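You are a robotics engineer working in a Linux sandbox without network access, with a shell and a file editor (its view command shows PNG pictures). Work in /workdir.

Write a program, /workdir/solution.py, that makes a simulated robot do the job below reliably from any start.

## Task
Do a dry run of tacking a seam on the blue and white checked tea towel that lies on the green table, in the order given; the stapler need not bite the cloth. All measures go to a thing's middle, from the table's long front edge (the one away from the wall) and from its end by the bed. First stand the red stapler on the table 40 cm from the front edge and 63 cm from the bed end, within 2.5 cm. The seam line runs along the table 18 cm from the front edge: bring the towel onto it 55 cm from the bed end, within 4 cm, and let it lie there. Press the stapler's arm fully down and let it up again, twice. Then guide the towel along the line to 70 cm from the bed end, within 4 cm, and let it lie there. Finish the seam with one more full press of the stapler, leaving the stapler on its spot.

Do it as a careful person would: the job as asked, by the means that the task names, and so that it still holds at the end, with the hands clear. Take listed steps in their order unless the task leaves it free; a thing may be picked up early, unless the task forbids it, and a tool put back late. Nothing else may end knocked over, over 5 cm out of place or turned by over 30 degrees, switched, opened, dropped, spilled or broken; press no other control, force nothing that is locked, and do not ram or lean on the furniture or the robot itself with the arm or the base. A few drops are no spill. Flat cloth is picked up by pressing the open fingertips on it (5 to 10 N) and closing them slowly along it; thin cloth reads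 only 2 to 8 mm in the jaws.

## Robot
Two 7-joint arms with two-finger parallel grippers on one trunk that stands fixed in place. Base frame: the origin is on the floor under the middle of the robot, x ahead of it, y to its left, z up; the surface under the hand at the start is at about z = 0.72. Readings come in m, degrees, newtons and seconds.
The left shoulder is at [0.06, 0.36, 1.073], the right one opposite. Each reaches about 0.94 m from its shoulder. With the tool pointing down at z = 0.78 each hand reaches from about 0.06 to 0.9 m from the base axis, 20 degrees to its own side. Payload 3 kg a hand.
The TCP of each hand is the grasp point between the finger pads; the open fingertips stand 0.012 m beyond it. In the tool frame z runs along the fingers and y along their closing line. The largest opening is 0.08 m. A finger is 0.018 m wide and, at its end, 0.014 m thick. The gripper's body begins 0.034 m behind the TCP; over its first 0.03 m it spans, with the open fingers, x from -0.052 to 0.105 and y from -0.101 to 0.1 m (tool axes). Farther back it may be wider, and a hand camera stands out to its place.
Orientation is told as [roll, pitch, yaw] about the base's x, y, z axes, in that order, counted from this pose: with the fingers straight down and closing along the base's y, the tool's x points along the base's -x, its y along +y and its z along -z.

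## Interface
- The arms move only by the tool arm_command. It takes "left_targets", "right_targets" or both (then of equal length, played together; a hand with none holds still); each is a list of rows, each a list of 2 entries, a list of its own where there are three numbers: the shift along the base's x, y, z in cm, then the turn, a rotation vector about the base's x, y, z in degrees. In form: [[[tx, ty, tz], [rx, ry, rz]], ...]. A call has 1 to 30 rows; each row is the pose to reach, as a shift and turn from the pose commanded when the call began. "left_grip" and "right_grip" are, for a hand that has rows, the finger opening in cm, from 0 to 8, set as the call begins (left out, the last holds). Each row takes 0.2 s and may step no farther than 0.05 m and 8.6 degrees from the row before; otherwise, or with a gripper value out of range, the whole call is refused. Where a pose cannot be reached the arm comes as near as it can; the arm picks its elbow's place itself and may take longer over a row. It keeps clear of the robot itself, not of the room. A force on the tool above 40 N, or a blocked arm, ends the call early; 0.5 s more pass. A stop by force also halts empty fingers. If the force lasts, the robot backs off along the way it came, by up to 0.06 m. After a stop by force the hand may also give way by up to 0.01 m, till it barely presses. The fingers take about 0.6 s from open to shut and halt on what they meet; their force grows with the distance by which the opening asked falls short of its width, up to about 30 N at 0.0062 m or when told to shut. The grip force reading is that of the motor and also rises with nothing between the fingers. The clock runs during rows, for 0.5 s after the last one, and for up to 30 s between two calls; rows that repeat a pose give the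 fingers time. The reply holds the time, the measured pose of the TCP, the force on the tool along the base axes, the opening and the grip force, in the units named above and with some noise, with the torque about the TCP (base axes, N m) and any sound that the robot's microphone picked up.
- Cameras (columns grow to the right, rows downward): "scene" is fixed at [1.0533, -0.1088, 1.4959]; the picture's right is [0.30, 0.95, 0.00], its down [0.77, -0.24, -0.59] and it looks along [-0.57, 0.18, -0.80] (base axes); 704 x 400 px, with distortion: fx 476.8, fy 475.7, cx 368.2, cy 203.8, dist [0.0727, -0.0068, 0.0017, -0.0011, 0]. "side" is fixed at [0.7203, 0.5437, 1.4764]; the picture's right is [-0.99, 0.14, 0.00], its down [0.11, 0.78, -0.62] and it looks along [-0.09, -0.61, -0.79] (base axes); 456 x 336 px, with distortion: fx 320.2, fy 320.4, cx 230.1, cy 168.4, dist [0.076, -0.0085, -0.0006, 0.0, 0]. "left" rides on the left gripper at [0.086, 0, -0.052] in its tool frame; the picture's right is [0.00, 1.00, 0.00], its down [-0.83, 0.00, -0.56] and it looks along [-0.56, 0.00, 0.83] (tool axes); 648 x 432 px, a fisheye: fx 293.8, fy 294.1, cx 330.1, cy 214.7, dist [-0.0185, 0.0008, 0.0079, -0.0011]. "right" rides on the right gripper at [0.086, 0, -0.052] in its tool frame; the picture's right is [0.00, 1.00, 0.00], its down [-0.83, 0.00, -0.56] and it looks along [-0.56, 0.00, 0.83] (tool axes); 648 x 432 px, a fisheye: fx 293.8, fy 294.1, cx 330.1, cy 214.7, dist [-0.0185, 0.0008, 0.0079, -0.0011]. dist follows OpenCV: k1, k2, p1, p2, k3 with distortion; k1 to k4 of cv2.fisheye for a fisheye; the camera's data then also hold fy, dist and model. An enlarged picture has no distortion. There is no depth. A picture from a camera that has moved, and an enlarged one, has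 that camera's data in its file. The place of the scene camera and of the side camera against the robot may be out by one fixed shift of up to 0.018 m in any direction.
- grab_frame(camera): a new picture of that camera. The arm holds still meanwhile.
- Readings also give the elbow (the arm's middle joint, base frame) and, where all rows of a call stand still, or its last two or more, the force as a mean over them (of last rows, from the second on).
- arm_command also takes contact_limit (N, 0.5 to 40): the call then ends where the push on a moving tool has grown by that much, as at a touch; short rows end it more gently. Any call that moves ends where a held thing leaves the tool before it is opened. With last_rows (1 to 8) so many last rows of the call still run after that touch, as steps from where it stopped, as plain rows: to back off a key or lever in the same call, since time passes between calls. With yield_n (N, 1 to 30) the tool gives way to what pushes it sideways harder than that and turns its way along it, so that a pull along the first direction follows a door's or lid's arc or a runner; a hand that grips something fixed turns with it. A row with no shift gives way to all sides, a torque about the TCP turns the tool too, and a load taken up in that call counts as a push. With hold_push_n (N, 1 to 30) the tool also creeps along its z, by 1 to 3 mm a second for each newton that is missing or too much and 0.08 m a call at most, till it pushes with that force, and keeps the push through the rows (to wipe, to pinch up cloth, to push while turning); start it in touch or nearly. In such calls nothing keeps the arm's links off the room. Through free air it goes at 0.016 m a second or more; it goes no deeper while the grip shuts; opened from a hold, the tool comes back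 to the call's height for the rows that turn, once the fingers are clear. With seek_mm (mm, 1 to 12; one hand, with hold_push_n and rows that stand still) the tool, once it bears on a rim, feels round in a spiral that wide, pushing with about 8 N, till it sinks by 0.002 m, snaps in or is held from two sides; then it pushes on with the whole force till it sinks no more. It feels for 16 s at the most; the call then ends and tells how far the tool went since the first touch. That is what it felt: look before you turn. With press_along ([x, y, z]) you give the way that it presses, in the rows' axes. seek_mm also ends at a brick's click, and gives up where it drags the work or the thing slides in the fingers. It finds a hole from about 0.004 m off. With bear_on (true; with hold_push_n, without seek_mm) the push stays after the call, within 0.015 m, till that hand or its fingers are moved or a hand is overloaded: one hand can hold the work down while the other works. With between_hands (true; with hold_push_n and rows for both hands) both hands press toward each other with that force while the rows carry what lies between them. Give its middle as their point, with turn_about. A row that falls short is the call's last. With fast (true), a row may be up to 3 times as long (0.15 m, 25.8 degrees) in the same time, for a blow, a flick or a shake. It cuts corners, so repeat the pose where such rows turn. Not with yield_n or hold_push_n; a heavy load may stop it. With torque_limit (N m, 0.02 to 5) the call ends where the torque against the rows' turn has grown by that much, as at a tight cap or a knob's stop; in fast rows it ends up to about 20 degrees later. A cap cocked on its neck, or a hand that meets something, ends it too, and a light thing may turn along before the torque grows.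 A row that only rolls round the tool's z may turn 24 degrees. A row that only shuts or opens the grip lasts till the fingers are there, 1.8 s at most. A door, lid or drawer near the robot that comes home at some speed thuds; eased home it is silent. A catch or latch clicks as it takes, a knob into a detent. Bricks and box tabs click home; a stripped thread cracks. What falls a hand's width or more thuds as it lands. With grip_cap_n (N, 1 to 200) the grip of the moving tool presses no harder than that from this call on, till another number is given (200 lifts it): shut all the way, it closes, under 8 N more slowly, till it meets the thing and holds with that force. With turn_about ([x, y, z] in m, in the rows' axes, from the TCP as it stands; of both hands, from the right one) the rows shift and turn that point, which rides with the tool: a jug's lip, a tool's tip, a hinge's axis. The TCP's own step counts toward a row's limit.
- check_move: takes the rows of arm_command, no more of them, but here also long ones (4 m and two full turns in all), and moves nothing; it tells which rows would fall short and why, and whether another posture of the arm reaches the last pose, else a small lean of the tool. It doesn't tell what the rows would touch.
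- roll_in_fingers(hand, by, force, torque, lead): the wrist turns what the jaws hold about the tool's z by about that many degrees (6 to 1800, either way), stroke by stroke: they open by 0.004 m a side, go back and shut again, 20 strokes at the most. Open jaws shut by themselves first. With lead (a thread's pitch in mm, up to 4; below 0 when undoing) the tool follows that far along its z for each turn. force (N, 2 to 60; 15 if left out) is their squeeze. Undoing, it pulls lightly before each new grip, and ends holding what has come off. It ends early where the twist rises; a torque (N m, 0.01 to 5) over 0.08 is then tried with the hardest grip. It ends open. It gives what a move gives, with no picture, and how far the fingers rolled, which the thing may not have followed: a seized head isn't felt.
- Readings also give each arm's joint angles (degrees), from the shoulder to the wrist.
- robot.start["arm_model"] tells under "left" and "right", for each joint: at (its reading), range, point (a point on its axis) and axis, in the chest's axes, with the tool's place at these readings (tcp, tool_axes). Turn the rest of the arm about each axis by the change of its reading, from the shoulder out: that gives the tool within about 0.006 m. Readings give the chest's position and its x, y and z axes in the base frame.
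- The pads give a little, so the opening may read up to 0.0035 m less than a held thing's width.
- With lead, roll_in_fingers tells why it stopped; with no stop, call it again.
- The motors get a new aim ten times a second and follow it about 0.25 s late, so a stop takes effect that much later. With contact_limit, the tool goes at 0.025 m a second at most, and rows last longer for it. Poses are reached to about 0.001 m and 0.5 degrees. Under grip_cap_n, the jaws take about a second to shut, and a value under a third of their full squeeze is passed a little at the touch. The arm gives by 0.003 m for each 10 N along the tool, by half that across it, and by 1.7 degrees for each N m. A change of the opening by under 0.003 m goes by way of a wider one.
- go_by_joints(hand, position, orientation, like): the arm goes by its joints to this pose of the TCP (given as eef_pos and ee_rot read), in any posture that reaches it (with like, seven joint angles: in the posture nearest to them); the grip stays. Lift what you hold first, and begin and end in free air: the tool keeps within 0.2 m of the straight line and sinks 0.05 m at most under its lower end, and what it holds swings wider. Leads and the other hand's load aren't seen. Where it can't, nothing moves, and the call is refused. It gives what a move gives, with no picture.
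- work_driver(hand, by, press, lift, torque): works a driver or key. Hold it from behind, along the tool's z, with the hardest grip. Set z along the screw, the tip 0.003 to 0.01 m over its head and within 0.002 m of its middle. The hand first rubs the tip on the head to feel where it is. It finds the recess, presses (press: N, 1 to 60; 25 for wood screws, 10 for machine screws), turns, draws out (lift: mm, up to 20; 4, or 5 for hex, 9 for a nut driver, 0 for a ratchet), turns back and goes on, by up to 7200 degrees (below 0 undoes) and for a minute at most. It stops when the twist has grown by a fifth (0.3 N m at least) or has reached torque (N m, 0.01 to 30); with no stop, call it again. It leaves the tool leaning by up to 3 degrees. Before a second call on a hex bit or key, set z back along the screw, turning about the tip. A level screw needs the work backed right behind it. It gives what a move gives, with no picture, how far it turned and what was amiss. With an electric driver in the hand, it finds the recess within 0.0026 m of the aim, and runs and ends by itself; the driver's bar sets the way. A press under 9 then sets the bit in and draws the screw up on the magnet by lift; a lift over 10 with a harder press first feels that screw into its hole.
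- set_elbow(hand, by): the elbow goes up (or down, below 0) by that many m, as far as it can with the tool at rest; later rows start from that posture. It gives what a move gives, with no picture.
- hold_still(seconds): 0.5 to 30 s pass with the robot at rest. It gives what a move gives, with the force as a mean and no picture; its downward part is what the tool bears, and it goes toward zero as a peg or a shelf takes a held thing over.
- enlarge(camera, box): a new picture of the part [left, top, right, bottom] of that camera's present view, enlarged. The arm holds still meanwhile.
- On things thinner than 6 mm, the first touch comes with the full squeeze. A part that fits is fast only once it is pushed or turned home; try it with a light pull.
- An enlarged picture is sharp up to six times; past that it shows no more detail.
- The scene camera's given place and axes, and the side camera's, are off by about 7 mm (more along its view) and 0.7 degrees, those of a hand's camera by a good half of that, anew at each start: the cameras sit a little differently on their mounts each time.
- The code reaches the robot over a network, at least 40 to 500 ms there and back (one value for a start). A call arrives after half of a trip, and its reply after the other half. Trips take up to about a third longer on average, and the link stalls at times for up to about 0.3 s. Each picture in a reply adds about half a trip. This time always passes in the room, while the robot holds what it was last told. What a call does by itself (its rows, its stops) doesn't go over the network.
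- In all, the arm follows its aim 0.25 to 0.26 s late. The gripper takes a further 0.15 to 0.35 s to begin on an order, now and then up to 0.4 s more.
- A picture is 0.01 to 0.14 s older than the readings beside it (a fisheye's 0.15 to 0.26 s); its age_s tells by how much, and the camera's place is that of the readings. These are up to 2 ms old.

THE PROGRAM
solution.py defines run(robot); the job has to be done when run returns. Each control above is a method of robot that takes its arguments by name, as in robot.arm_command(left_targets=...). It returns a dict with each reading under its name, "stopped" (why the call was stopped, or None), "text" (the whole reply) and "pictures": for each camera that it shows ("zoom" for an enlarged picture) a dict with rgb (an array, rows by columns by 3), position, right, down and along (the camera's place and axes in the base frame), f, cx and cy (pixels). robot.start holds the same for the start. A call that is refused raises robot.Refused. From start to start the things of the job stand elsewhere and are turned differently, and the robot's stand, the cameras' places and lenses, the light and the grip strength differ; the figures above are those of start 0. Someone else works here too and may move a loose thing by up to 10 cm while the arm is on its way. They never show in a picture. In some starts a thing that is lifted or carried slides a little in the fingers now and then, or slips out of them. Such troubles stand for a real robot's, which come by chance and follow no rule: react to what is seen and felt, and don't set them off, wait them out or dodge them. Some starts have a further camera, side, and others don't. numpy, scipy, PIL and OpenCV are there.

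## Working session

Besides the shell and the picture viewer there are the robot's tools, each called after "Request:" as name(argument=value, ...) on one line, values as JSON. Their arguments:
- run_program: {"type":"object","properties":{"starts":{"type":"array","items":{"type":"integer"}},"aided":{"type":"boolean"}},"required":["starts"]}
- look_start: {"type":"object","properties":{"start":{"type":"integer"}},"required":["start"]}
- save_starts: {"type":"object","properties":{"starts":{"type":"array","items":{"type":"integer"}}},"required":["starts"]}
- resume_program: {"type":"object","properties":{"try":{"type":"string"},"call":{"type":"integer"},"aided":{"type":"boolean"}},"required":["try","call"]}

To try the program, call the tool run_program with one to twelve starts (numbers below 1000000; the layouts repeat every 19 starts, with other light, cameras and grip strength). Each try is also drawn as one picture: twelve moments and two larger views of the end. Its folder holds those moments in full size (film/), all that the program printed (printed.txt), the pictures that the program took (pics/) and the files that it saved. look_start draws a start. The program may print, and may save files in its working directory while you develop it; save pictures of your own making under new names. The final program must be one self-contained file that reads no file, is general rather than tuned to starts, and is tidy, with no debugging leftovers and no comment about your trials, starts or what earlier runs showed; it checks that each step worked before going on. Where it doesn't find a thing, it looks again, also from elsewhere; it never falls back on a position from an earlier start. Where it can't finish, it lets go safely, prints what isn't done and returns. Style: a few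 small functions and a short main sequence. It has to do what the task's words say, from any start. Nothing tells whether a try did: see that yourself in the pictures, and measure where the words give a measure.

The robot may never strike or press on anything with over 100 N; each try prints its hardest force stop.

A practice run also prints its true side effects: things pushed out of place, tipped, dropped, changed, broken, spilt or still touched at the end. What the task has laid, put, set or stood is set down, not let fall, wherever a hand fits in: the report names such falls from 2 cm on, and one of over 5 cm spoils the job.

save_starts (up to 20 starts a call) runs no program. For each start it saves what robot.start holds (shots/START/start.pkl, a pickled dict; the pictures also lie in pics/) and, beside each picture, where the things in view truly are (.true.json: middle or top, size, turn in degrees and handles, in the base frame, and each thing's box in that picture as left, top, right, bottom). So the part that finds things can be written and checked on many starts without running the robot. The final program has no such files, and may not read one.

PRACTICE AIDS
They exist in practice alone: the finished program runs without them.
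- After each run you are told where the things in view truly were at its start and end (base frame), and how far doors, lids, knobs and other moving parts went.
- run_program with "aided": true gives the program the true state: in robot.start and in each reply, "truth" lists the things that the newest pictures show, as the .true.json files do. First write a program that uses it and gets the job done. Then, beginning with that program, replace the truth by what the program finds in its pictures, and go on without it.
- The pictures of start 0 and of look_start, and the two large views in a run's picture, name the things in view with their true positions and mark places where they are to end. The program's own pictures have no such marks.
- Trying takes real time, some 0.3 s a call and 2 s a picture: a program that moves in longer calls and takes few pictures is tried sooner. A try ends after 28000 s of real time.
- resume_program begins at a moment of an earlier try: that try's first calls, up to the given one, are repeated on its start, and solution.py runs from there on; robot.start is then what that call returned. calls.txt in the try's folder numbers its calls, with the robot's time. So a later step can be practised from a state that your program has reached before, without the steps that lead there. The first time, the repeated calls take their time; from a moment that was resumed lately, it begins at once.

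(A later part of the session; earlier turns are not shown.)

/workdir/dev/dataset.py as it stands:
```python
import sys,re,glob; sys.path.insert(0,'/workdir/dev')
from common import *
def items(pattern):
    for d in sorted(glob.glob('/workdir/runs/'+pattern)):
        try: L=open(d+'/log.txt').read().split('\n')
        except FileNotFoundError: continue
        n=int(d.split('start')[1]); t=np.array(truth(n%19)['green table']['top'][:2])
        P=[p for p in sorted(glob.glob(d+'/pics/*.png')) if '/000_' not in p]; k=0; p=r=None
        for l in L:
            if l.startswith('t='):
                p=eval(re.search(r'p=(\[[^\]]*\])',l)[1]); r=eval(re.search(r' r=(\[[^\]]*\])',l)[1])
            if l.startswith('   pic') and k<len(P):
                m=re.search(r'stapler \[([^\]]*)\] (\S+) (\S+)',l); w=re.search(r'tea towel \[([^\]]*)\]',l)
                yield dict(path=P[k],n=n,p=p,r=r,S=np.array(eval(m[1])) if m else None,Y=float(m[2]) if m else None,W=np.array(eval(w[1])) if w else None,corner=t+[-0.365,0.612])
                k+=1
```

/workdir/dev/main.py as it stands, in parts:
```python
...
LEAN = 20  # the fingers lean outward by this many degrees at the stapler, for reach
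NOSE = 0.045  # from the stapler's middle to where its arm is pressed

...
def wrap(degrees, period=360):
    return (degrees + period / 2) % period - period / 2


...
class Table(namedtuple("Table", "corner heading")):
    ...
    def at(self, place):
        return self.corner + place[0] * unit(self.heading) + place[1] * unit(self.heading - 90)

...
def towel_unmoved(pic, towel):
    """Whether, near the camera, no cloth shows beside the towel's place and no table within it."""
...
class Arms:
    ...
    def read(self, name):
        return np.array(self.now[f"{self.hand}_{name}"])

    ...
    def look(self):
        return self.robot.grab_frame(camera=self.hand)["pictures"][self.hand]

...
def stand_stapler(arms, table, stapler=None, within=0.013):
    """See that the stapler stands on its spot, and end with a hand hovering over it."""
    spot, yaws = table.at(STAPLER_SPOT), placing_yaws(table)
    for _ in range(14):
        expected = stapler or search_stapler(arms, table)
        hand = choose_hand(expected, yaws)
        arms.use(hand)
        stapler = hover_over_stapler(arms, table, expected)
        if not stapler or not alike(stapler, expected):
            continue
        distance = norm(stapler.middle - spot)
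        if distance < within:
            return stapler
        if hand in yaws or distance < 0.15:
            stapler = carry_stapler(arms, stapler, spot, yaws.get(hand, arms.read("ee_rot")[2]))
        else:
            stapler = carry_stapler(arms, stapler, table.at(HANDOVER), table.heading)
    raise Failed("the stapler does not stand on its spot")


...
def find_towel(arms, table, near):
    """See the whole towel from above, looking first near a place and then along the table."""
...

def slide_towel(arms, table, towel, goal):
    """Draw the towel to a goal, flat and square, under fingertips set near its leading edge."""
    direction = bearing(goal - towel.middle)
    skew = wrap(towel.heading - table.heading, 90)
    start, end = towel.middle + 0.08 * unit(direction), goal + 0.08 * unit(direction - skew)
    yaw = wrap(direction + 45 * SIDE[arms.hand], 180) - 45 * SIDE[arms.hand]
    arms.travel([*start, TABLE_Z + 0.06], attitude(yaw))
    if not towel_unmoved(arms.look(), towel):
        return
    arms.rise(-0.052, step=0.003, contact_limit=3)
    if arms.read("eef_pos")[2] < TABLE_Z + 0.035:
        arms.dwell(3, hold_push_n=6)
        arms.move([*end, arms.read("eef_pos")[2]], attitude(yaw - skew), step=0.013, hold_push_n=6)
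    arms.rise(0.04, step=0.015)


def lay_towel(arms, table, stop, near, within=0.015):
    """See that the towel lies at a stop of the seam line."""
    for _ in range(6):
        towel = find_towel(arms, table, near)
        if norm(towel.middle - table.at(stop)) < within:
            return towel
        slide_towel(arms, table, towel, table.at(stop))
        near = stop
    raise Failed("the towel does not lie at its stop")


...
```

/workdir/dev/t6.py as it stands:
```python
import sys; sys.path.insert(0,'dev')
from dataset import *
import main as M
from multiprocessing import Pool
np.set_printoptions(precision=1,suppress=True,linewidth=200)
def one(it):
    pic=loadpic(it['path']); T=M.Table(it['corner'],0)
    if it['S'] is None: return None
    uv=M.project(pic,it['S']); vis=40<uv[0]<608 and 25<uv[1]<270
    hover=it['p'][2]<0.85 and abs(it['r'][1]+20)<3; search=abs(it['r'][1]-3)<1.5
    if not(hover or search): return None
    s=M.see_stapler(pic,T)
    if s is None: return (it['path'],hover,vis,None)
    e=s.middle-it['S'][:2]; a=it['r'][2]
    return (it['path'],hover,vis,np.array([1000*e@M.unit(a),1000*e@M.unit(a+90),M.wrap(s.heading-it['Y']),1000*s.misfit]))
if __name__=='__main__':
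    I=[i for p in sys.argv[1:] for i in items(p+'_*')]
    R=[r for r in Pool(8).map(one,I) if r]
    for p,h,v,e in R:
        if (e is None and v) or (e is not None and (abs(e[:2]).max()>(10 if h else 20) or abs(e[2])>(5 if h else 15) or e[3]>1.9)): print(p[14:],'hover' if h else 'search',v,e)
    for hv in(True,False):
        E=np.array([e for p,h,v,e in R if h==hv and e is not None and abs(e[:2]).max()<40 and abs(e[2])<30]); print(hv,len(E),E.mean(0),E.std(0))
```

Request:
run_program(starts=[114,115,116,117,118,119,120,121,122,123,124,125], aided=true)

```text
start 114: the program ran to its end; ended at 164 s after 99 calls; force stops 0; side effects: none; picture: runs/014_start114/film.png
truly, at the start (base frame, m): stapler middle [0.708, -0.157, 0.736], turned 0.0 degrees; green table top [0.767, 0.036, 0.72], turned -90.0 degrees; tea towel middle [0.61, 0.342, 0.723], its own corners [[0.443, 0.456, 0.721], [0.445, 0.451, 0.723], [0.452, 0.452, 0.724], [0.456, 0.452, 0.726]], 26% lying open; stapler arm middle [0.709, -0.157, 0.761], turned to -0.0 degrees (shut 0.0, open 9.0); index card middle [0.715, -0.274, 0.72], turned -88.0 degrees; index card middle [0.808, -0.279, 0.72], turned -94.0 degrees; ink pad middle [0.8, -0.424, 0.728], turned -90.0 degrees
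truly, at the end (base frame, m): stapler middle [0.807, 0.029, 0.736], turned -71.0 degrees; green table top [0.767, 0.036, 0.72], turned -90.0 degrees; tea towel middle [0.577, -0.045, 0.723], its own corners [[0.41, 0.068, 0.721], [0.412, 0.063, 0.723], [0.418, 0.065, 0.724], [0.423, 0.065, 0.726]], 26% lying open; stapler arm middle [0.807, 0.028, 0.761], turned to -0.0 degrees (shut 0.0, open 9.0)
truly, parts that move: stapler arm turns from 0 (shut) to 9 (open) degrees: -0 at the start, -0 to 9 on the way, -0 at the end; front half of issue eighteen turns from 0 (shut) to 178 (open) degrees: -0 at the start, -0 to -0 on the way, -0 at the end; front half of issue sixteen turns from 0 (shut) to 178 (open) degrees: -0 at the start, -0 to -0 on the way, -0 at the end; front half of issue seventeen turns from 0 (shut) to 178 (open) degrees: -0 at the start, -0 to -0 on the way, -0 at the end; front half of issue fifteen turns from 0 (shut) to 178 (open) degrees: -0 at the start, -0 to -0 on the way, -0 at the end; front half of issue fourteen turns from 0 (shut) to 178 (open) degrees: -0 at the start, -0 to -0 on the way, -0 at the end

start 115: the program ran to its end; ended at 183 s after 90 calls; force stops 0; side effects: none; picture: runs/014_start115/film.png
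truly, at the start (base frame, m): stapler middle [0.459, -0.118, 0.736], turned 0.0 degrees; green table top [0.717, 0.035, 0.72], turned -90.0 degrees; tea towel middle [0.56, 0.342, 0.723], its own corners [[0.393, 0.456, 0.721], [0.395, 0.451, 0.723], [0.402, 0.452, 0.724], [0.406, 0.452, 0.726]], 26% lying open; stapler arm middle [0.46, -0.118, 0.761], turned to -0.0 degrees (shut 0.0, open 9.0); index card middle [0.565, -0.36, 0.72], turned -88.0 degrees; index card middle [0.658, -0.365, 0.72], turned -94.0 degrees; rubber stamp middle [0.735, -0.37, 0.759], turned -82.0 degrees; ink pad middle [0.65, -0.51, 0.728], turned -90.0 degrees
truly, at the end (base frame, m): stapler middle [0.756, 0.023, 0.736], turned 86.0 degrees; green table top [0.717, 0.035, 0.72], turned -90.0 degrees; tea towel middle [0.529, -0.046, 0.723], its own corners [[0.363, 0.069, 0.721], [0.365, 0.064, 0.723], [0.372, 0.066, 0.724], [0.377, 0.065, 0.726]], 26% lying open; stapler arm middle [0.756, 0.025, 0.761], turned to -0.0 degrees (shut 0.0, open 9.0); index card middle [0.565, -0.36, 0.72], turned -88.0 degrees; ink pad middle [0.65, -0.51, 0.728], turned -90.0 degrees
truly, parts that move: stapler arm turns from 0 (shut) to 9 (open) degrees: -0 at the start, -0 to 9 on the way, -0 at the end; front half of issue eighteen turns from 0 (shut) to 178 (open) degrees: -0 at the start, -0 to -0 on the way, -0 at the end; front half of issue sixteen turns from 0 (shut) to 178 (open) degrees: -0 at the start, -0 to -0 on the way, -0 at the end; front half of issue seventeen turns from 0 (shut) to 178 (open) degrees: -0 at the start, -0 to -0 on the way, -0 at the end; front half of issue fifteen turns from 0 (shut) to 178 (open) degrees: -0 at the start, -0 to -0 on the way, -0 at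 the end; front half of issue fourteen turns from 0 (shut) to 178 (open) degrees: -0 at the start, -0 to -0 on the way, -0 at the end

start 116: the program ran to its end; ended at 145 s after 84 calls; force stops 0; side effects: none; picture: runs/014_start116/film.png
truly, at the start (base frame, m): stapler middle [0.54, -0.118, 0.736], turned 0.0 degrees; green table top [0.717, 0.135, 0.72], turned -90.0 degrees; tea towel middle [0.56, 0.442, 0.723], its own corners [[0.393, 0.556, 0.721], [0.395, 0.551, 0.723], [0.402, 0.552, 0.724], [0.406, 0.552, 0.726]], 26% lying open; stapler arm middle [0.541, -0.118, 0.761], turned to -0.0 degrees (shut 0.0, open 9.0); index card middle [0.704, -0.26, 0.72], turned -88.0 degrees; index card middle [0.797, -0.265, 0.72], turned -94.0 degrees; ink pad middle [0.789, -0.41, 0.728], turned -90.0 degrees; rubber stamp middle [0.874, -0.27, 0.759], turned -82.0 degrees; front half of issue eighteen middle [0.95, 0.295, 0.724], turned to -0.0 degrees (shut 0.0, open 178.0); magazine middle [0.95, 0.295, 0.721], turned -87.0 degrees
truly, at the end (base frame, m): stapler middle [0.756, 0.115, 0.736], turned -85.0 degrees; green table top [0.717, 0.135, 0.72], turned -90.0 degrees; tea towel middle [0.526, 0.055, 0.723], its own corners [[0.359, 0.168, 0.721], [0.361, 0.164, 0.723], [0.368, 0.165, 0.724], [0.372, 0.165, 0.726]], 26% lying open; stapler arm middle [0.756, 0.114, 0.761], turned to -0.0 degrees (shut 0.0, open 9.0)
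truly, parts that move: stapler arm turns from 0 (shut) to 9 (open) degrees: -0 at the start, -0 to 9 on the way, -0 at the end; front half of issue eighteen turns from 0 (shut) to 178 (open) degrees: -0 at the start, -0 to -0 on the way, -0 at the end; front half of issue sixteen turns from 0 (shut) to 178 (open) degrees: -0 at the start, -0 to -0 on the way, -0 at the end; front half of issue seventeen turns from 0 (shut) to 178 (open) degrees: -0 at the start, -0 to -0 on the way, -0 at the end; front half of issue fifteen turns from 0 (shut) to 178 (open) degrees: -0 at the start, -0 to -0 on the way, -0 at the end; front half of issue fourteen turns from 0 (shut) to 178 (open) degrees: -0 at the start, -0 to -0 on the way, -0 at the end

start 117: the program ran to its end; ended at 138 s after 84 calls; force stops 0; side effects: none; picture: runs/014_start117/film.png
truly, at the start (base frame, m): stapler middle [0.487, 0.014, 0.736], turned 0.0 degrees; green table top [0.767, 0.135, 0.72], turned -90.0 degrees; tea towel middle [0.61, 0.442, 0.723], its own corners [[0.443, 0.556, 0.721], [0.445, 0.551, 0.723], [0.452, 0.552, 0.724], [0.456, 0.552, 0.726]], 26% lying open; stapler arm middle [0.488, 0.014, 0.761], turned to -0.0 degrees (shut 0.0, open 9.0); index card middle [0.715, -0.128, 0.72], turned -88.0 degrees; ink pad middle [0.8, -0.278, 0.728], turned -90.0 degrees; index card middle [0.808, -0.133, 0.72], turned -94.0 degrees; rubber stamp middle [0.885, -0.138, 0.759], turned -82.0 degrees
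truly, at the end (base frame, m): stapler middle [0.8, 0.109, 0.736], turned -86.0 degrees; green table top [0.767, 0.135, 0.72], turned -90.0 degrees; tea towel middle [0.577, 0.057, 0.723], its own corners [[0.412, 0.173, 0.721], [0.414, 0.168, 0.723], [0.42, 0.169, 0.724], [0.425, 0.169, 0.726]], 26% lying open; stapler arm middle [0.8, 0.108, 0.761], turned to -0.0 degrees (shut 0.0, open 9.0)
truly, parts that move: stapler arm turns from 0 (shut) to 9 (open) degrees: -0 at the start, -0 to 9 on the way, -0 at the end; front half of issue eighteen turns from 0 (shut) to 178 (open) degrees: -0 at the start, -0 to -0 on the way, -0 at the end; front half of issue sixteen turns from 0 (shut) to 178 (open) degrees: -0 at the start, -0 to -0 on the way, -0 at the end; front half of issue seventeen turns from 0 (shut) to 178 (open) degrees: -0 at the start, -0 to -0 on the way, -0 at the end; front half of issue fifteen turns from 0 (shut) to 178 (open) degrees: -0 at the start, -0 to -0 on the way, -0 at the end; front half of issue fourteen turns from 0 (shut) to 178 (open) degrees: -0 at the start, -0 to -0 on the way, -0 at the end

start 118: the program ran to its end; ended at 160 s after 85 calls; force stops 0; side effects: none; picture: runs/014_start118/film.png
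truly, at the start (base frame, m): stapler middle [0.551, -0.131, 0.736], turned 0.0 degrees; green table top [0.767, 0.085, 0.72], turned -90.0 degrees; tea towel middle [0.61, 0.392, 0.723], its own corners [[0.443, 0.506, 0.721], [0.445, 0.501, 0.723], [0.452, 0.502, 0.724], [0.456, 0.502, 0.726]], 26% lying open; stapler arm middle [0.552, -0.131, 0.761], turned to -0.0 degrees (shut 0.0, open 9.0); index card middle [0.612, -0.31, 0.72], turned -88.0 degrees; index card middle [0.705, -0.315, 0.72], turned -94.0 degrees; rubber stamp middle [0.782, -0.32, 0.759], turned -82.0 degrees; ink pad middle [0.697, -0.46, 0.728], turned -90.0 degrees; plastic basket middle [0.912, -0.37, 0.769], turned -88.0 degrees
truly, at the end (base frame, m): stapler middle [0.814, 0.075, 0.736], turned -79.0 degrees; green table top [0.767, 0.085, 0.72], turned -90.0 degrees; tea towel middle [0.579, 0.007, 0.723], its own corners [[0.412, 0.121, 0.721], [0.414, 0.116, 0.723], [0.421, 0.117, 0.724], [0.426, 0.117, 0.726]], 26% lying open; stapler arm middle [0.814, 0.074, 0.761], turned to -0.0 degrees (shut 0.0, open 9.0)
truly, parts that move: stapler arm turns from 0 (shut) to 9 (open) degrees: -0 at the start, -0 to 9 on the way, -0 at the end; front half of issue eighteen turns from 0 (shut) to 178 (open) degrees: -0 at the start, -0 to -0 on the way, -0 at the end; front half of issue sixteen turns from 0 (shut) to 178 (open) degrees: -0 at the start, -0 to -0 on the way, -0 at the end; front half of issue seventeen turns from 0 (shut) to 178 (open) degrees: -0 at the start, -0 to -0 on the way, -0 at the end; front half of issue fifteen turns from 0 (shut) to 178 (open) degrees: -0 at the start, -0 to -0 on the way, -0 at the end; front half of issue fourteen turns from 0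 (shut) to 178 (open) degrees: -0 at the start, -0 to -0 on the way, -0 at the end

start 119: the program ran to its end; ended at 173 s after 89 calls; force stops 0; side effects: none; picture: runs/014_start119/film.png
truly, at the start (base frame, m): stapler middle [0.626, -0.134, 0.736], turned 0.0 degrees; green table top [0.717, 0.085, 0.72], turned -90.0 degrees; tea towel middle [0.56, 0.392, 0.723], its own corners [[0.393, 0.506, 0.721], [0.395, 0.501, 0.723], [0.402, 0.502, 0.724], [0.406, 0.502, 0.726]], 26% lying open; stapler arm middle [0.627, -0.134, 0.761], turned to -0.0 degrees (shut 0.0, open 9.0); index card middle [0.557, -0.31, 0.72], turned -88.0 degrees; index card middle [0.65, -0.315, 0.72], turned -94.0 degrees; rubber stamp middle [0.727, -0.32, 0.759], turned -82.0 degrees; ink pad middle [0.642, -0.46, 0.728], turned -90.0 degrees
truly, at the end (base frame, m): stapler middle [0.758, 0.067, 0.736], turned 78.0 degrees; green table top [0.717, 0.085, 0.72], turned -90.0 degrees; tea towel middle [0.527, 0.005, 0.723], its own corners [[0.36, 0.117, 0.721], [0.361, 0.112, 0.723], [0.368, 0.113, 0.724], [0.373, 0.113, 0.726]], 26% lying open; stapler arm middle [0.758, 0.068, 0.761], turned to -0.0 degrees (shut 0.0, open 9.0); ink pad middle [0.642, -0.46, 0.728], turned -90.0 degrees; index card middle [0.557, -0.31, 0.72], turned -88.0 degrees
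truly, parts that move: stapler arm turns from 0 (shut) to 9 (open) degrees: -0 at the start, -0 to 9 on the way, -0 at the end; front half of issue eighteen turns from 0 (shut) to 178 (open) degrees: -0 at the start, -0 to -0 on the way, -0 at the end; front half of issue sixteen turns from 0 (shut) to 178 (open) degrees: -0 at the start, -0 to -0 on the way, -0 at the end; front half of issue seventeen turns from 0 (shut) to 178 (open) degrees: -0 at the start, -0 to -0 on the way, -0 at the end; front half of issue fifteen turns from 0 (shut) to 178 (open) degrees: -0 at the start, -0 to -0 on the way, -0 at the end; front half of issue fourteen turns from 0 (shut) to 178 (open) degrees: -0 at the start, -0 to -0 on the way, -0 at the end

start 120: the program ran to its end; ended at 172 s after 90 calls; force stops 0; side effects: none; picture: runs/014_start120/film.png
truly, at the start (base frame, m): stapler middle [0.539, -0.472, 0.736], turned 0.0 degrees; green table top [0.667, 0.035, 0.72], turned -90.0 degrees; tea towel middle [0.51, 0.342, 0.723], its own corners [[0.343, 0.456, 0.721], [0.345, 0.451, 0.723], [0.352, 0.452, 0.724], [0.356, 0.452, 0.726]], 26% lying open; stapler arm middle [0.54, -0.472, 0.761], turned to -0.0 degrees (shut 0.0, open 9.0); index card middle [0.663, -0.36, 0.72], turned -88.0 degrees; index card middle [0.756, -0.365, 0.72], turned -94.0 degrees; ink pad middle [0.748, -0.51, 0.728], turned -90.0 degrees
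truly, at the end (base frame, m): stapler middle [0.701, 0.014, 0.736], turned 85.0 degrees; green table top [0.667, 0.035, 0.72], turned -90.0 degrees; tea towel middle [0.478, -0.045, 0.723], its own corners [[0.311, 0.07, 0.721], [0.313, 0.065, 0.723], [0.32, 0.066, 0.724], [0.325, 0.066, 0.726]], 26% lying open; stapler arm middle [0.701, 0.015, 0.761], turned to -0.0 degrees (shut 0.0, open 9.0)
truly, parts that move: stapler arm turns from 0 (shut) to 9 (open) degrees: -0 at the start, -0 to 9 on the way, -0 at the end; front half of issue eighteen turns from 0 (shut) to 178 (open) degrees: -0 at the start, -0 to -0 on the way, -0 at the end; front half of issue sixteen turns from 0 (shut) to 178 (open) degrees: -0 at the start, -0 to -0 on the way, -0 at the end; front half of issue seventeen turns from 0 (shut) to 178 (open) degrees: -0 at the start, -0 to -0 on the way, -0 at the end; front half of issue fifteen turns from 0 (shut) to 178 (open) degrees: -0 at the start, -0 to -0 on the way, -0 at the end; front half of issue fourteen turns from 0 (shut) to 178 (open) degrees: -0 at the start, -0 to -0 on the way, -0 at the end

start 121: the program ran to its end; ended at 158 s after 90 calls; force stops 0; side effects: none; picture: runs/014_start121/film.png
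truly, at the start (base frame, m): stapler middle [0.422, 0.011, 0.736], turned 0.0 degrees; green table top [0.717, 0.035, 0.72], turned -90.0 degrees; tea towel middle [0.56, 0.342, 0.723], its own corners [[0.393, 0.456, 0.721], [0.395, 0.451, 0.723], [0.402, 0.452, 0.724], [0.406, 0.452, 0.726]], 26% lying open; stapler arm middle [0.423, 0.011, 0.761], turned to -0.0 degrees (shut 0.0, open 9.0); index card middle [0.665, -0.27, 0.72], turned -88.0 degrees; index card middle [0.758, -0.275, 0.72], turned -94.0 degrees; ink pad middle [0.75, -0.42, 0.728], turned -90.0 degrees; rubber stamp middle [0.835, -0.28, 0.759], turned -82.0 degrees
truly, at the end (base frame, m): stapler middle [0.759, 0.013, 0.736], turned -85.0 degrees; green table top [0.717, 0.035, 0.72], turned -90.0 degrees; tea towel middle [0.525, -0.045, 0.723], its own corners [[0.361, 0.071, 0.721], [0.363, 0.067, 0.723], [0.369, 0.068, 0.724], [0.374, 0.067, 0.726]], 26% lying open; stapler arm middle [0.759, 0.012, 0.761], turned to -0.0 degrees (shut 0.0, open 9.0)
truly, parts that move: stapler arm turns from 0 (shut) to 9 (open) degrees: -0 at the start, -0 to 9 on the way, -0 at the end; front half of issue eighteen turns from 0 (shut) to 178 (open) degrees: -0 at the start, -0 to -0 on the way, -0 at the end; front half of issue sixteen turns from 0 (shut) to 178 (open) degrees: -0 at the start, -0 to -0 on the way, -0 at the end; front half of issue seventeen turns from 0 (shut) to 178 (open) degrees: -0 at the start, -0 to -0 on the way, -0 at the end; front half of issue fifteen turns from 0 (shut) to 178 (open) degrees: -0 at the start, -0 to -0 on the way, -0 at the end; front half of issue fourteen turns from 0 (shut) to 178 (open) degrees: -0 at the start, -0 to -0 on the way,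 -0 at the end

start 122: the program ran to its end; ended at 172 s after 100 calls; force stops 0; side effects: none; picture: runs/014_start122/film.png
truly, at the start (base frame, m): stapler middle [0.45, -0.063, 0.736], turned 0.0 degrees; green table top [0.717, 0.035, 0.72], turned -90.0 degrees; tea towel middle [0.56, 0.342, 0.723], its own corners [[0.393, 0.456, 0.721], [0.395, 0.451, 0.723], [0.402, 0.452, 0.724], [0.406, 0.452, 0.726]], 26% lying open; stapler arm middle [0.451, -0.063, 0.761], turned to -0.0 degrees (shut 0.0, open 9.0); index card middle [0.665, -0.309, 0.72], turned -88.0 degrees; index card middle [0.758, -0.314, 0.72], turned -94.0 degrees
truly, at the end (base frame, m): stapler middle [0.761, 0.022, 0.736], turned 85.0 degrees; green table top [0.717, 0.035, 0.72], turned -90.0 degrees; tea towel middle [0.53, -0.045, 0.723], its own corners [[0.362, 0.067, 0.721], [0.364, 0.062, 0.723], [0.37, 0.063, 0.724], [0.375, 0.063, 0.726]], 26% lying open; stapler arm middle [0.761, 0.024, 0.761], turned to -0.0 degrees (shut 0.0, open 9.0)
truly, parts that move: stapler arm turns from 0 (shut) to 9 (open) degrees: -0 at the start, -0 to 9 on the way, -0 at the end; front half of issue eighteen turns from 0 (shut) to 178 (open) degrees: -0 at the start, -0 to -0 on the way, -0 at the end; front half of issue sixteen turns from 0 (shut) to 178 (open) degrees: -0 at the start, -0 to -0 on the way, -0 at the end; front half of issue seventeen turns from 0 (shut) to 178 (open) degrees: -0 at the start, -0 to -0 on the way, -0 at the end; front half of issue fifteen turns from 0 (shut) to 178 (open) degrees: -0 at the start, -0 to -0 on the way, -0 at the end; front half of issue fourteen turns from 0 (shut) to 178 (open) degrees: -0 at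 the start, -0 to -0 on the way, -0 at the end

start 123: the program ran to its end; ended at 170 s after 98 calls; force stops 0; side effects: none; picture: runs/014_start123/film.png
truly, at the start (base frame, m): stapler middle [0.501, -0.318, 0.736], turned 0.0 degrees; green table top [0.717, 0.135, 0.72], turned -90.0 degrees; tea towel middle [0.56, 0.442, 0.723], its own corners [[0.393, 0.556, 0.721], [0.395, 0.551, 0.723], [0.402, 0.552, 0.724], [0.406, 0.552, 0.726]], 26% lying open; stapler arm middle [0.502, -0.318, 0.761], turned to -0.0 degrees (shut 0.0, open 9.0); index card middle [0.665, -0.192, 0.72], turned -88.0 degrees; index card middle [0.758, -0.197, 0.72], turned -94.0 degrees; ink pad middle [0.75, -0.342, 0.728], turned -90.0 degrees; rubber stamp middle [0.835, -0.202, 0.759], turned -82.0 degrees
truly, at the end (base frame, m): stapler middle [0.759, 0.126, 0.736], turned -86.0 degrees; green table top [0.717, 0.135, 0.72], turned -90.0 degrees; tea towel middle [0.53, 0.053, 0.723], its own corners [[0.363, 0.166, 0.721], [0.365, 0.162, 0.723], [0.371, 0.163, 0.724], [0.376, 0.163, 0.726]], 26% lying open; stapler arm middle [0.759, 0.125, 0.761], turned to -0.0 degrees (shut 0.0, open 9.0)
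truly, parts that move: stapler arm turns from 0 (shut) to 9 (open) degrees: -0 at the start, -0 to 9 on the way, -0 at the end; front half of issue eighteen turns from 0 (shut) to 178 (open) degrees: -0 at the start, -0 to -0 on the way, -0 at the end; front half of issue sixteen turns from 0 (shut) to 178 (open) degrees: -0 at the start, -0 to -0 on the way, -0 at the end; front half of issue seventeen turns from 0 (shut) to 178 (open) degrees: -0 at the start, -0 to -0 on the way, -0 at the end; front half of issue fifteen turns from 0 (shut) to 178 (open) degrees: -0 at the start, -0 to -0 on the way, -0 at the end; front half of issue fourteen turns from 0 (shut) to 178 (open) degrees: -0 at the start, -0 to -0 on the way, -0 at the end

start 124: the program ran to its end; ended at 151 s after 87 calls; force stops 0; side effects: none; picture: runs/014_start124/film.png
truly, at the start (base frame, m): stapler middle [0.408, -0.031, 0.736], turned 0.0 degrees; green table top [0.717, 0.135, 0.72], turned -90.0 degrees; tea towel middle [0.56, 0.442, 0.723], its own corners [[0.393, 0.556, 0.721], [0.395, 0.551, 0.723], [0.402, 0.552, 0.724], [0.406, 0.552, 0.726]], 26% lying open; stapler arm middle [0.409, -0.031, 0.761], turned to -0.0 degrees (shut 0.0, open 9.0); index card middle [0.665, -0.195, 0.72], turned -88.0 degrees
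truly, at the end (base frame, m): stapler middle [0.756, 0.122, 0.736], turned -85.0 degrees; green table top [0.717, 0.135, 0.72], turned -90.0 degrees; tea towel middle [0.53, 0.054, 0.723], its own corners [[0.362, 0.165, 0.721], [0.364, 0.161, 0.723], [0.371, 0.162, 0.724], [0.376, 0.162, 0.726]], 26% lying open; stapler arm middle [0.756, 0.121, 0.761], turned to -0.0 degrees (shut 0.0, open 9.0)
truly, parts that move: stapler arm turns from 0 (shut) to 9 (open) degrees: -0 at the start, -0 to 9 on the way, -0 at the end; front half of issue eighteen turns from 0 (shut) to 178 (open) degrees: -0 at the start, -0 to -0 on the way, -0 at the end; front half of issue sixteen turns from 0 (shut) to 178 (open) degrees: -0 at the start, -0 to -0 on the way, -0 at the end; front half of issue seventeen turns from 0 (shut) to 178 (open) degrees: -0 at the start, -0 to -0 on the way, -0 at the end; front half of issue fifteen turns from 0 (shut) to 178 (open) degrees: -0 at the start, -0 to -0 on the way, -0 at the end; front half of issue fourteen turns from 0 (shut) to 178 (open) degrees: -0 at the start, -0 to -0 on the way, -0 at the end

start 125: the program ran to its end; ended at 138 s after 85 calls; force stops 0; side effects: none; picture: runs/014_start125/film.png
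truly, at the start (base frame, m): stapler middle [0.52, -0.087, 0.736], turned 0.0 degrees; green table top [0.767, 0.035, 0.72], turned -90.0 degrees; tea towel middle [0.61, 0.342, 0.723], its own corners [[0.443, 0.456, 0.721], [0.445, 0.451, 0.723], [0.452, 0.452, 0.724], [0.456, 0.452, 0.726]], 26% lying open; stapler arm middle [0.521, -0.087, 0.761], turned to -0.0 degrees (shut 0.0, open 9.0); index card middle [0.715, -0.293, 0.72], turned -88.0 degrees; index card middle [0.808, -0.298, 0.72], turned -94.0 degrees; rubber stamp middle [0.885, -0.303, 0.759], turned -82.0 degrees; ink pad middle [0.8, -0.443, 0.728], turned -90.0 degrees
truly, at the end (base frame, m): stapler middle [0.804, 0.018, 0.736], turned -70.0 degrees; green table top [0.767, 0.035, 0.72], turned -90.0 degrees; tea towel middle [0.579, -0.045, 0.723], its own corners [[0.413, 0.071, 0.721], [0.415, 0.066, 0.723], [0.422, 0.067, 0.724], [0.426, 0.067, 0.726]], 26% lying open; stapler arm middle [0.804, 0.017, 0.761], turned to -0.0 degrees (shut 0.0, open 9.0)
truly, parts that move: stapler arm turns from 0 (shut) to 9 (open) degrees: -0 at the start, -0 to 9 on the way, -0 at the end; front half of issue eighteen turns from 0 (shut) to 178 (open) degrees: -0 at the start, -0 to -0 on the way, -0 at the end; front half of issue sixteen turns from 0 (shut) to 178 (open) degrees: -0 at the start, -0 to -0 on the way, -0 at the end; front half of issue seventeen turns from 0 (shut) to 178 (open) degrees: -0 at the start, -0 to -0 on the way, -0 at the end; front half of issue fifteen turns from 0 (shut) to 178 (open) degrees: -0 at the start, -0 to -0 on the way, -0 at the end; front half of issue fourteen turns from 0 (shut) to 178 (open) degrees: -0 at the start, -0 to -0 on the way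, -0 at the end
```

```bash
cd /workdir && python3 dev/summ.py 014 | sed 's/press-//g; s/0\.7//g' | cut -c1-480
```

```text
114 0 t=163.8 carry-r carry-l slide (S[ 4. 12.] W[-5.  6.]) l:752/15N l:752/15N slide (S[ 5. 12.] W[-5.  8.]) l:752/15N 
115 1 t=182.8 carry-r slide (S[4. 7.] W[-4.  6.]) r:754/15N r:749/16N slide (S[4. 6.] W[-2.  7.]) r:749/16N 
116 2 t=144.4 carry-l slide (S[ 3. -2.] W[-5.  8.]) l:750/15N l:748/13N slide (S[ 3. -2.] W[-5.  8.]) l:747/15N 
117 3 t=138.4 carry-l slide (S[-3. -9.] W[-5. 11.]) l:738/15N l:743/15N slide (S[-2. -8.] W[-5. 10.]) l:735/15N 
118 4 t=160.1 carry-l slide (S[10.  8.] W[-4. 10.]) l:769/17N l:763/15N slide (S[11.  8.] W[-3. 10.]) l:766/15N 
119 5 t=173.3 carry-r slide (S[ 6. -1.] W[-3.  7.]) r:756/16N r:754/14N slide (S[ 6. -1.] W[-3.  7.]) r:752/15N 
120 6 t=171.6 carry-r slide (S[-1. -3.] W[-3.  9.]) r:751/15N r:755/14N slide (S[-1. -3.] W[-4.  8.]) r:751/15N 
121 7 t=157.6 carry-l slide (S[ 7. -5.] W[-6.  5.]) l:743/14N l:748/15N slide (S[ 8. -5.] W[-5.  7.]) l:746/16N 
122 8 t=171.8 MOVED-stapler[-7. 21.] carry-r carry-r slide (S[9. 6.] W[-3.  4.]) r:737/15N r:741/15N slide (S[9. 6.] W[-1.  8.]) r:738/16N 
123 9 t=170.1 carry-r carry-l slide (S[6. 9.] W[-3.  5.]) l:751/16N l:754/16N slide (S[6. 9.] W[-1.  6.]) l:754/15N 
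124 10 t=150.8 carry-l slide (S[3. 5.] W[-4.  5.]) l:742/15N l:745/15N slide (S[3. 5.] W[-1.  7.]) l:739/16N 
125 11 t=138.3 carry-l slide (S[1. 1.] W[-5.  7.]) l:747/16N l:746/14N slide (S[2. 1.] W[-3.  8.]) l:750/14N 
```

```bash
cd /workdir && OMP_NUM_THREADS=1 python3 dev/t10.py 014 | cut -c5-; OMP_NUM_THREADS=1 python3 dev/t6.py 012 014 | tail -12; grep -h "measure_table" runs/014_*/log.txt | wc -l; for d in runs/014_*; do sed -n '1,/measure_table/p' $d/log.txt | grep -c pic; done | tr '\n' ' '
```

```text
start114 s5/5 8/3 6/3 N6 7/3 7/3 N6 s3/5 3/3 3/3 N5 3/5
start115 s3/7 7/5 7/5 N12 7/2 7/2 N13 s1/7 3/5 3/5 N11 3/3
start116 s-1/5 -1/5 -1/5 N11 -1/3 -1/3 N11 s1/5 5/3 5/3 N11 5/3
start117 s-1/9 3/10 3/9 N12 3/9 3/9 N9 s1/7 11/5 11/5 N9 11/3
start118 s2/11 1/7 1/7 N19 1/6 1/6 N20 s1/10 5/3 5/3 N18 5/3
start119 s1/5 3/2 3/2 N15 3/1 3/1 N16 s1/5 5/5 5/5 N16 5/5
start120 s3/6 1/3 2/3 N12 2/3 1/3 N10 s3/5 9/3 9/2 N11 8/3
start121 s5/7 1/7 1/7 N9 1/7 2/7 N8 s5/5 5/8 5/9 N9 5/9
start122 s2/5 7/5 7/2 N2 5/5 5/5 N4 s1/5 7/3 8/3 N3 8/3
start123 s3/7 3/3 3/3 N16 3/3 3/3 N19 s1/7 3/2 5/2 N12 5/1
start124 s3/6 2/5 2/5 N11 2/5 2/5 N12 s3/5 7/2 7/2 N13 7/2
start125 s1/7 2/5 1/5 N10 2/5 1/5 N7 s2/5 3/3 5/3 N11 5/2
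 -5.] [4. 5.] [ 8. 23.]
014_start118/pics/063_left.png hover True [13.3 -5.2 -0.5  0.8]
014_start118/pics/064_left.png hover True [12.8 -5.1 -0.4  0.7]
014_start118/pics/089_left.png hover True [12.1 -4.8 -0.9  0.5]
014_start118/pics/090_left.png hover True [13.4 -5.3 -0.7  0.7]
014_start118/pics/100_left.png hover True [13.3 -5.1 -0.8  0.8]
014_start121/pics/012_right.png search True [  5.3   5.7 167.7   1.1]
014_start122/pics/013_right.png search True [-8.2  0.1  2.6  2.6]
014_start122/pics/016_right.png hover True [  2.1 -19.5 -10.3   0.6]
014_start123/pics/011_left.png search True [-4.5  9.1 -4.5  2.6]
014_start124/pics/011_left.png search True [  1.6   3.  176.5   1.4]
True 188 [ 1.  -0.3 -0.2  0.6] [4.2 3.  0.9 0.2]
False 18 [-5.2 -1.6  0.3  1.5] [3.3 5.  1.9 0.7]
12
3 3 3 3 3 3 3 3 3 3 3 3 
```

View /workdir/runs/014_start119/film.png

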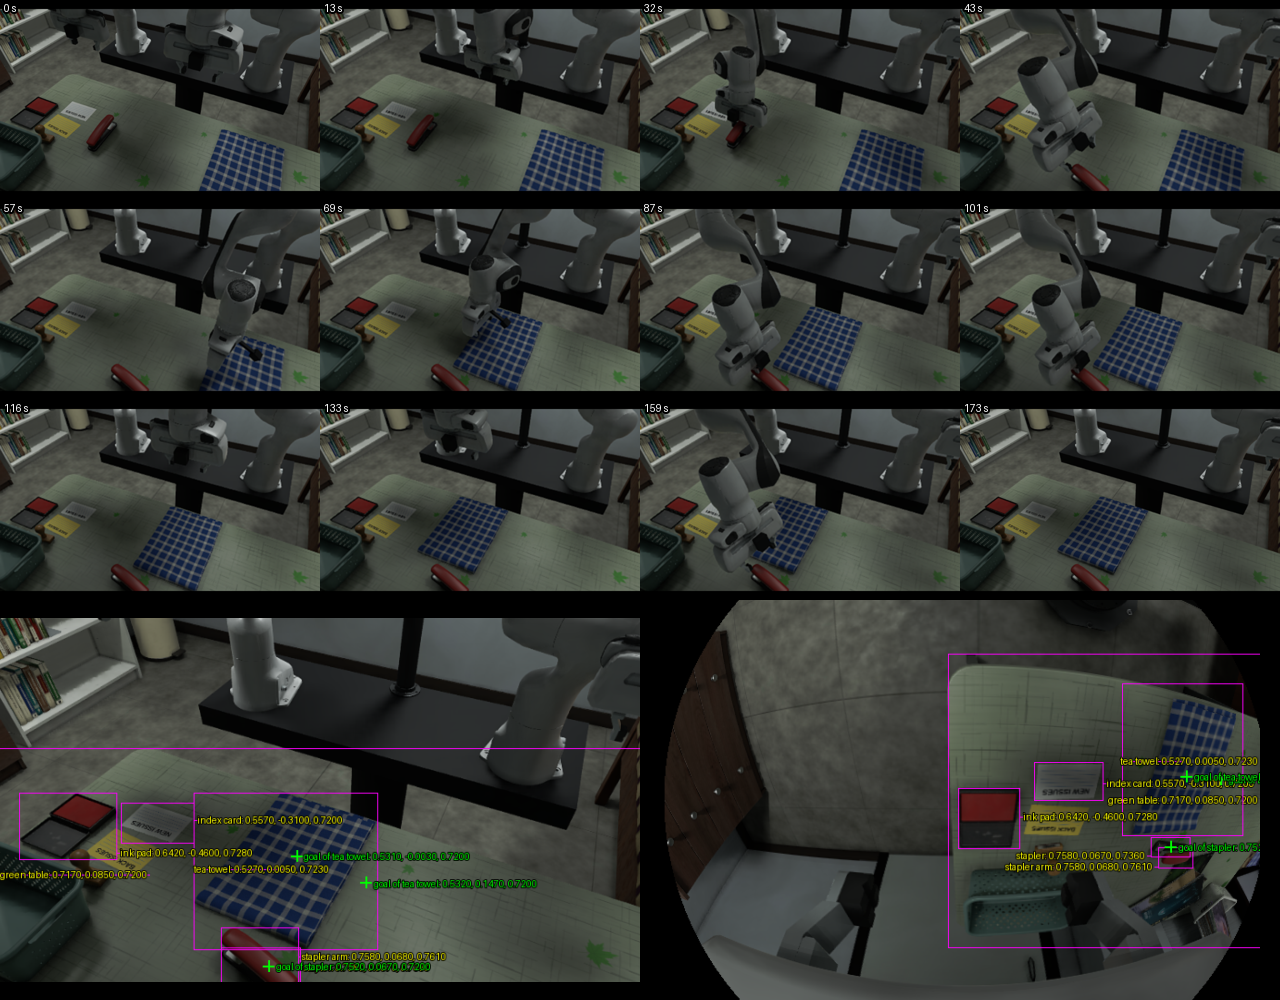

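```bash
cd /workdir && python3 - <<'E'
s=open('dev/main.py').read()
def rep(a,b):
    global s
    assert s.count(a)==1,a; s=s.replace(a,b)
rep("def slide_towel(arms, table, towel, goal):","def slide_towel(arms, table, towel, goal, seen_twice):")
rep('''    if not towel_unmoved(arms.look(), towel):
        return
''','''    if not (seen_twice or towel_unmoved(arms.look(), towel)):
        return
''')
rep('''    for _ in range(6):
        towel = find_towel(arms, table, near)
        if norm(towel.middle - table.at(stop)) < within:
            return towel
        slide_towel(arms, table, towel, table.at(stop))
''','''    towel = None
    for _ in range(6):
        before, towel = towel, find_towel(arms, table, near)
        if norm(towel.middle - table.at(stop)) < within:
            return towel
        seen_twice = before and norm(towel.middle - before.middle) < 0.01
        slide_towel(arms, table, towel, table.at(stop), seen_twice)
''')
rep('''        if distance < within:
            return stapler''','''        if distance < within and abs(wrap(stapler.heading - table.heading, 180)) > 60:
            return stapler''')
rep('"""See that the stapler stands on its spot, and end with a hand hovering over it."""','"""See that the stapler stands on its spot, along the table; ends with a hand over it."""')
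rep("NOSE = 0.045  # from the stapler's middle to where its arm is pressed","NOSE = 0.045  # from the stapler's middle to where it is pressed, or taken by one end")
open('dev/main.py','w').write(s)
E
cp dev/main.py solution.py; python3 -m pyflakes solution.py 2>&1 | head; python3 -c "import solution"; wc -l solution.py; awk 'length>100' solution.py; grep -n "open(\|truth\|print(" solution.py
```

```text
python3.13: No module named pyflakes
549 solution.py
547:        print(f"Stopped: {trouble}. Not done: {'; '.join(to_do)}.")
```

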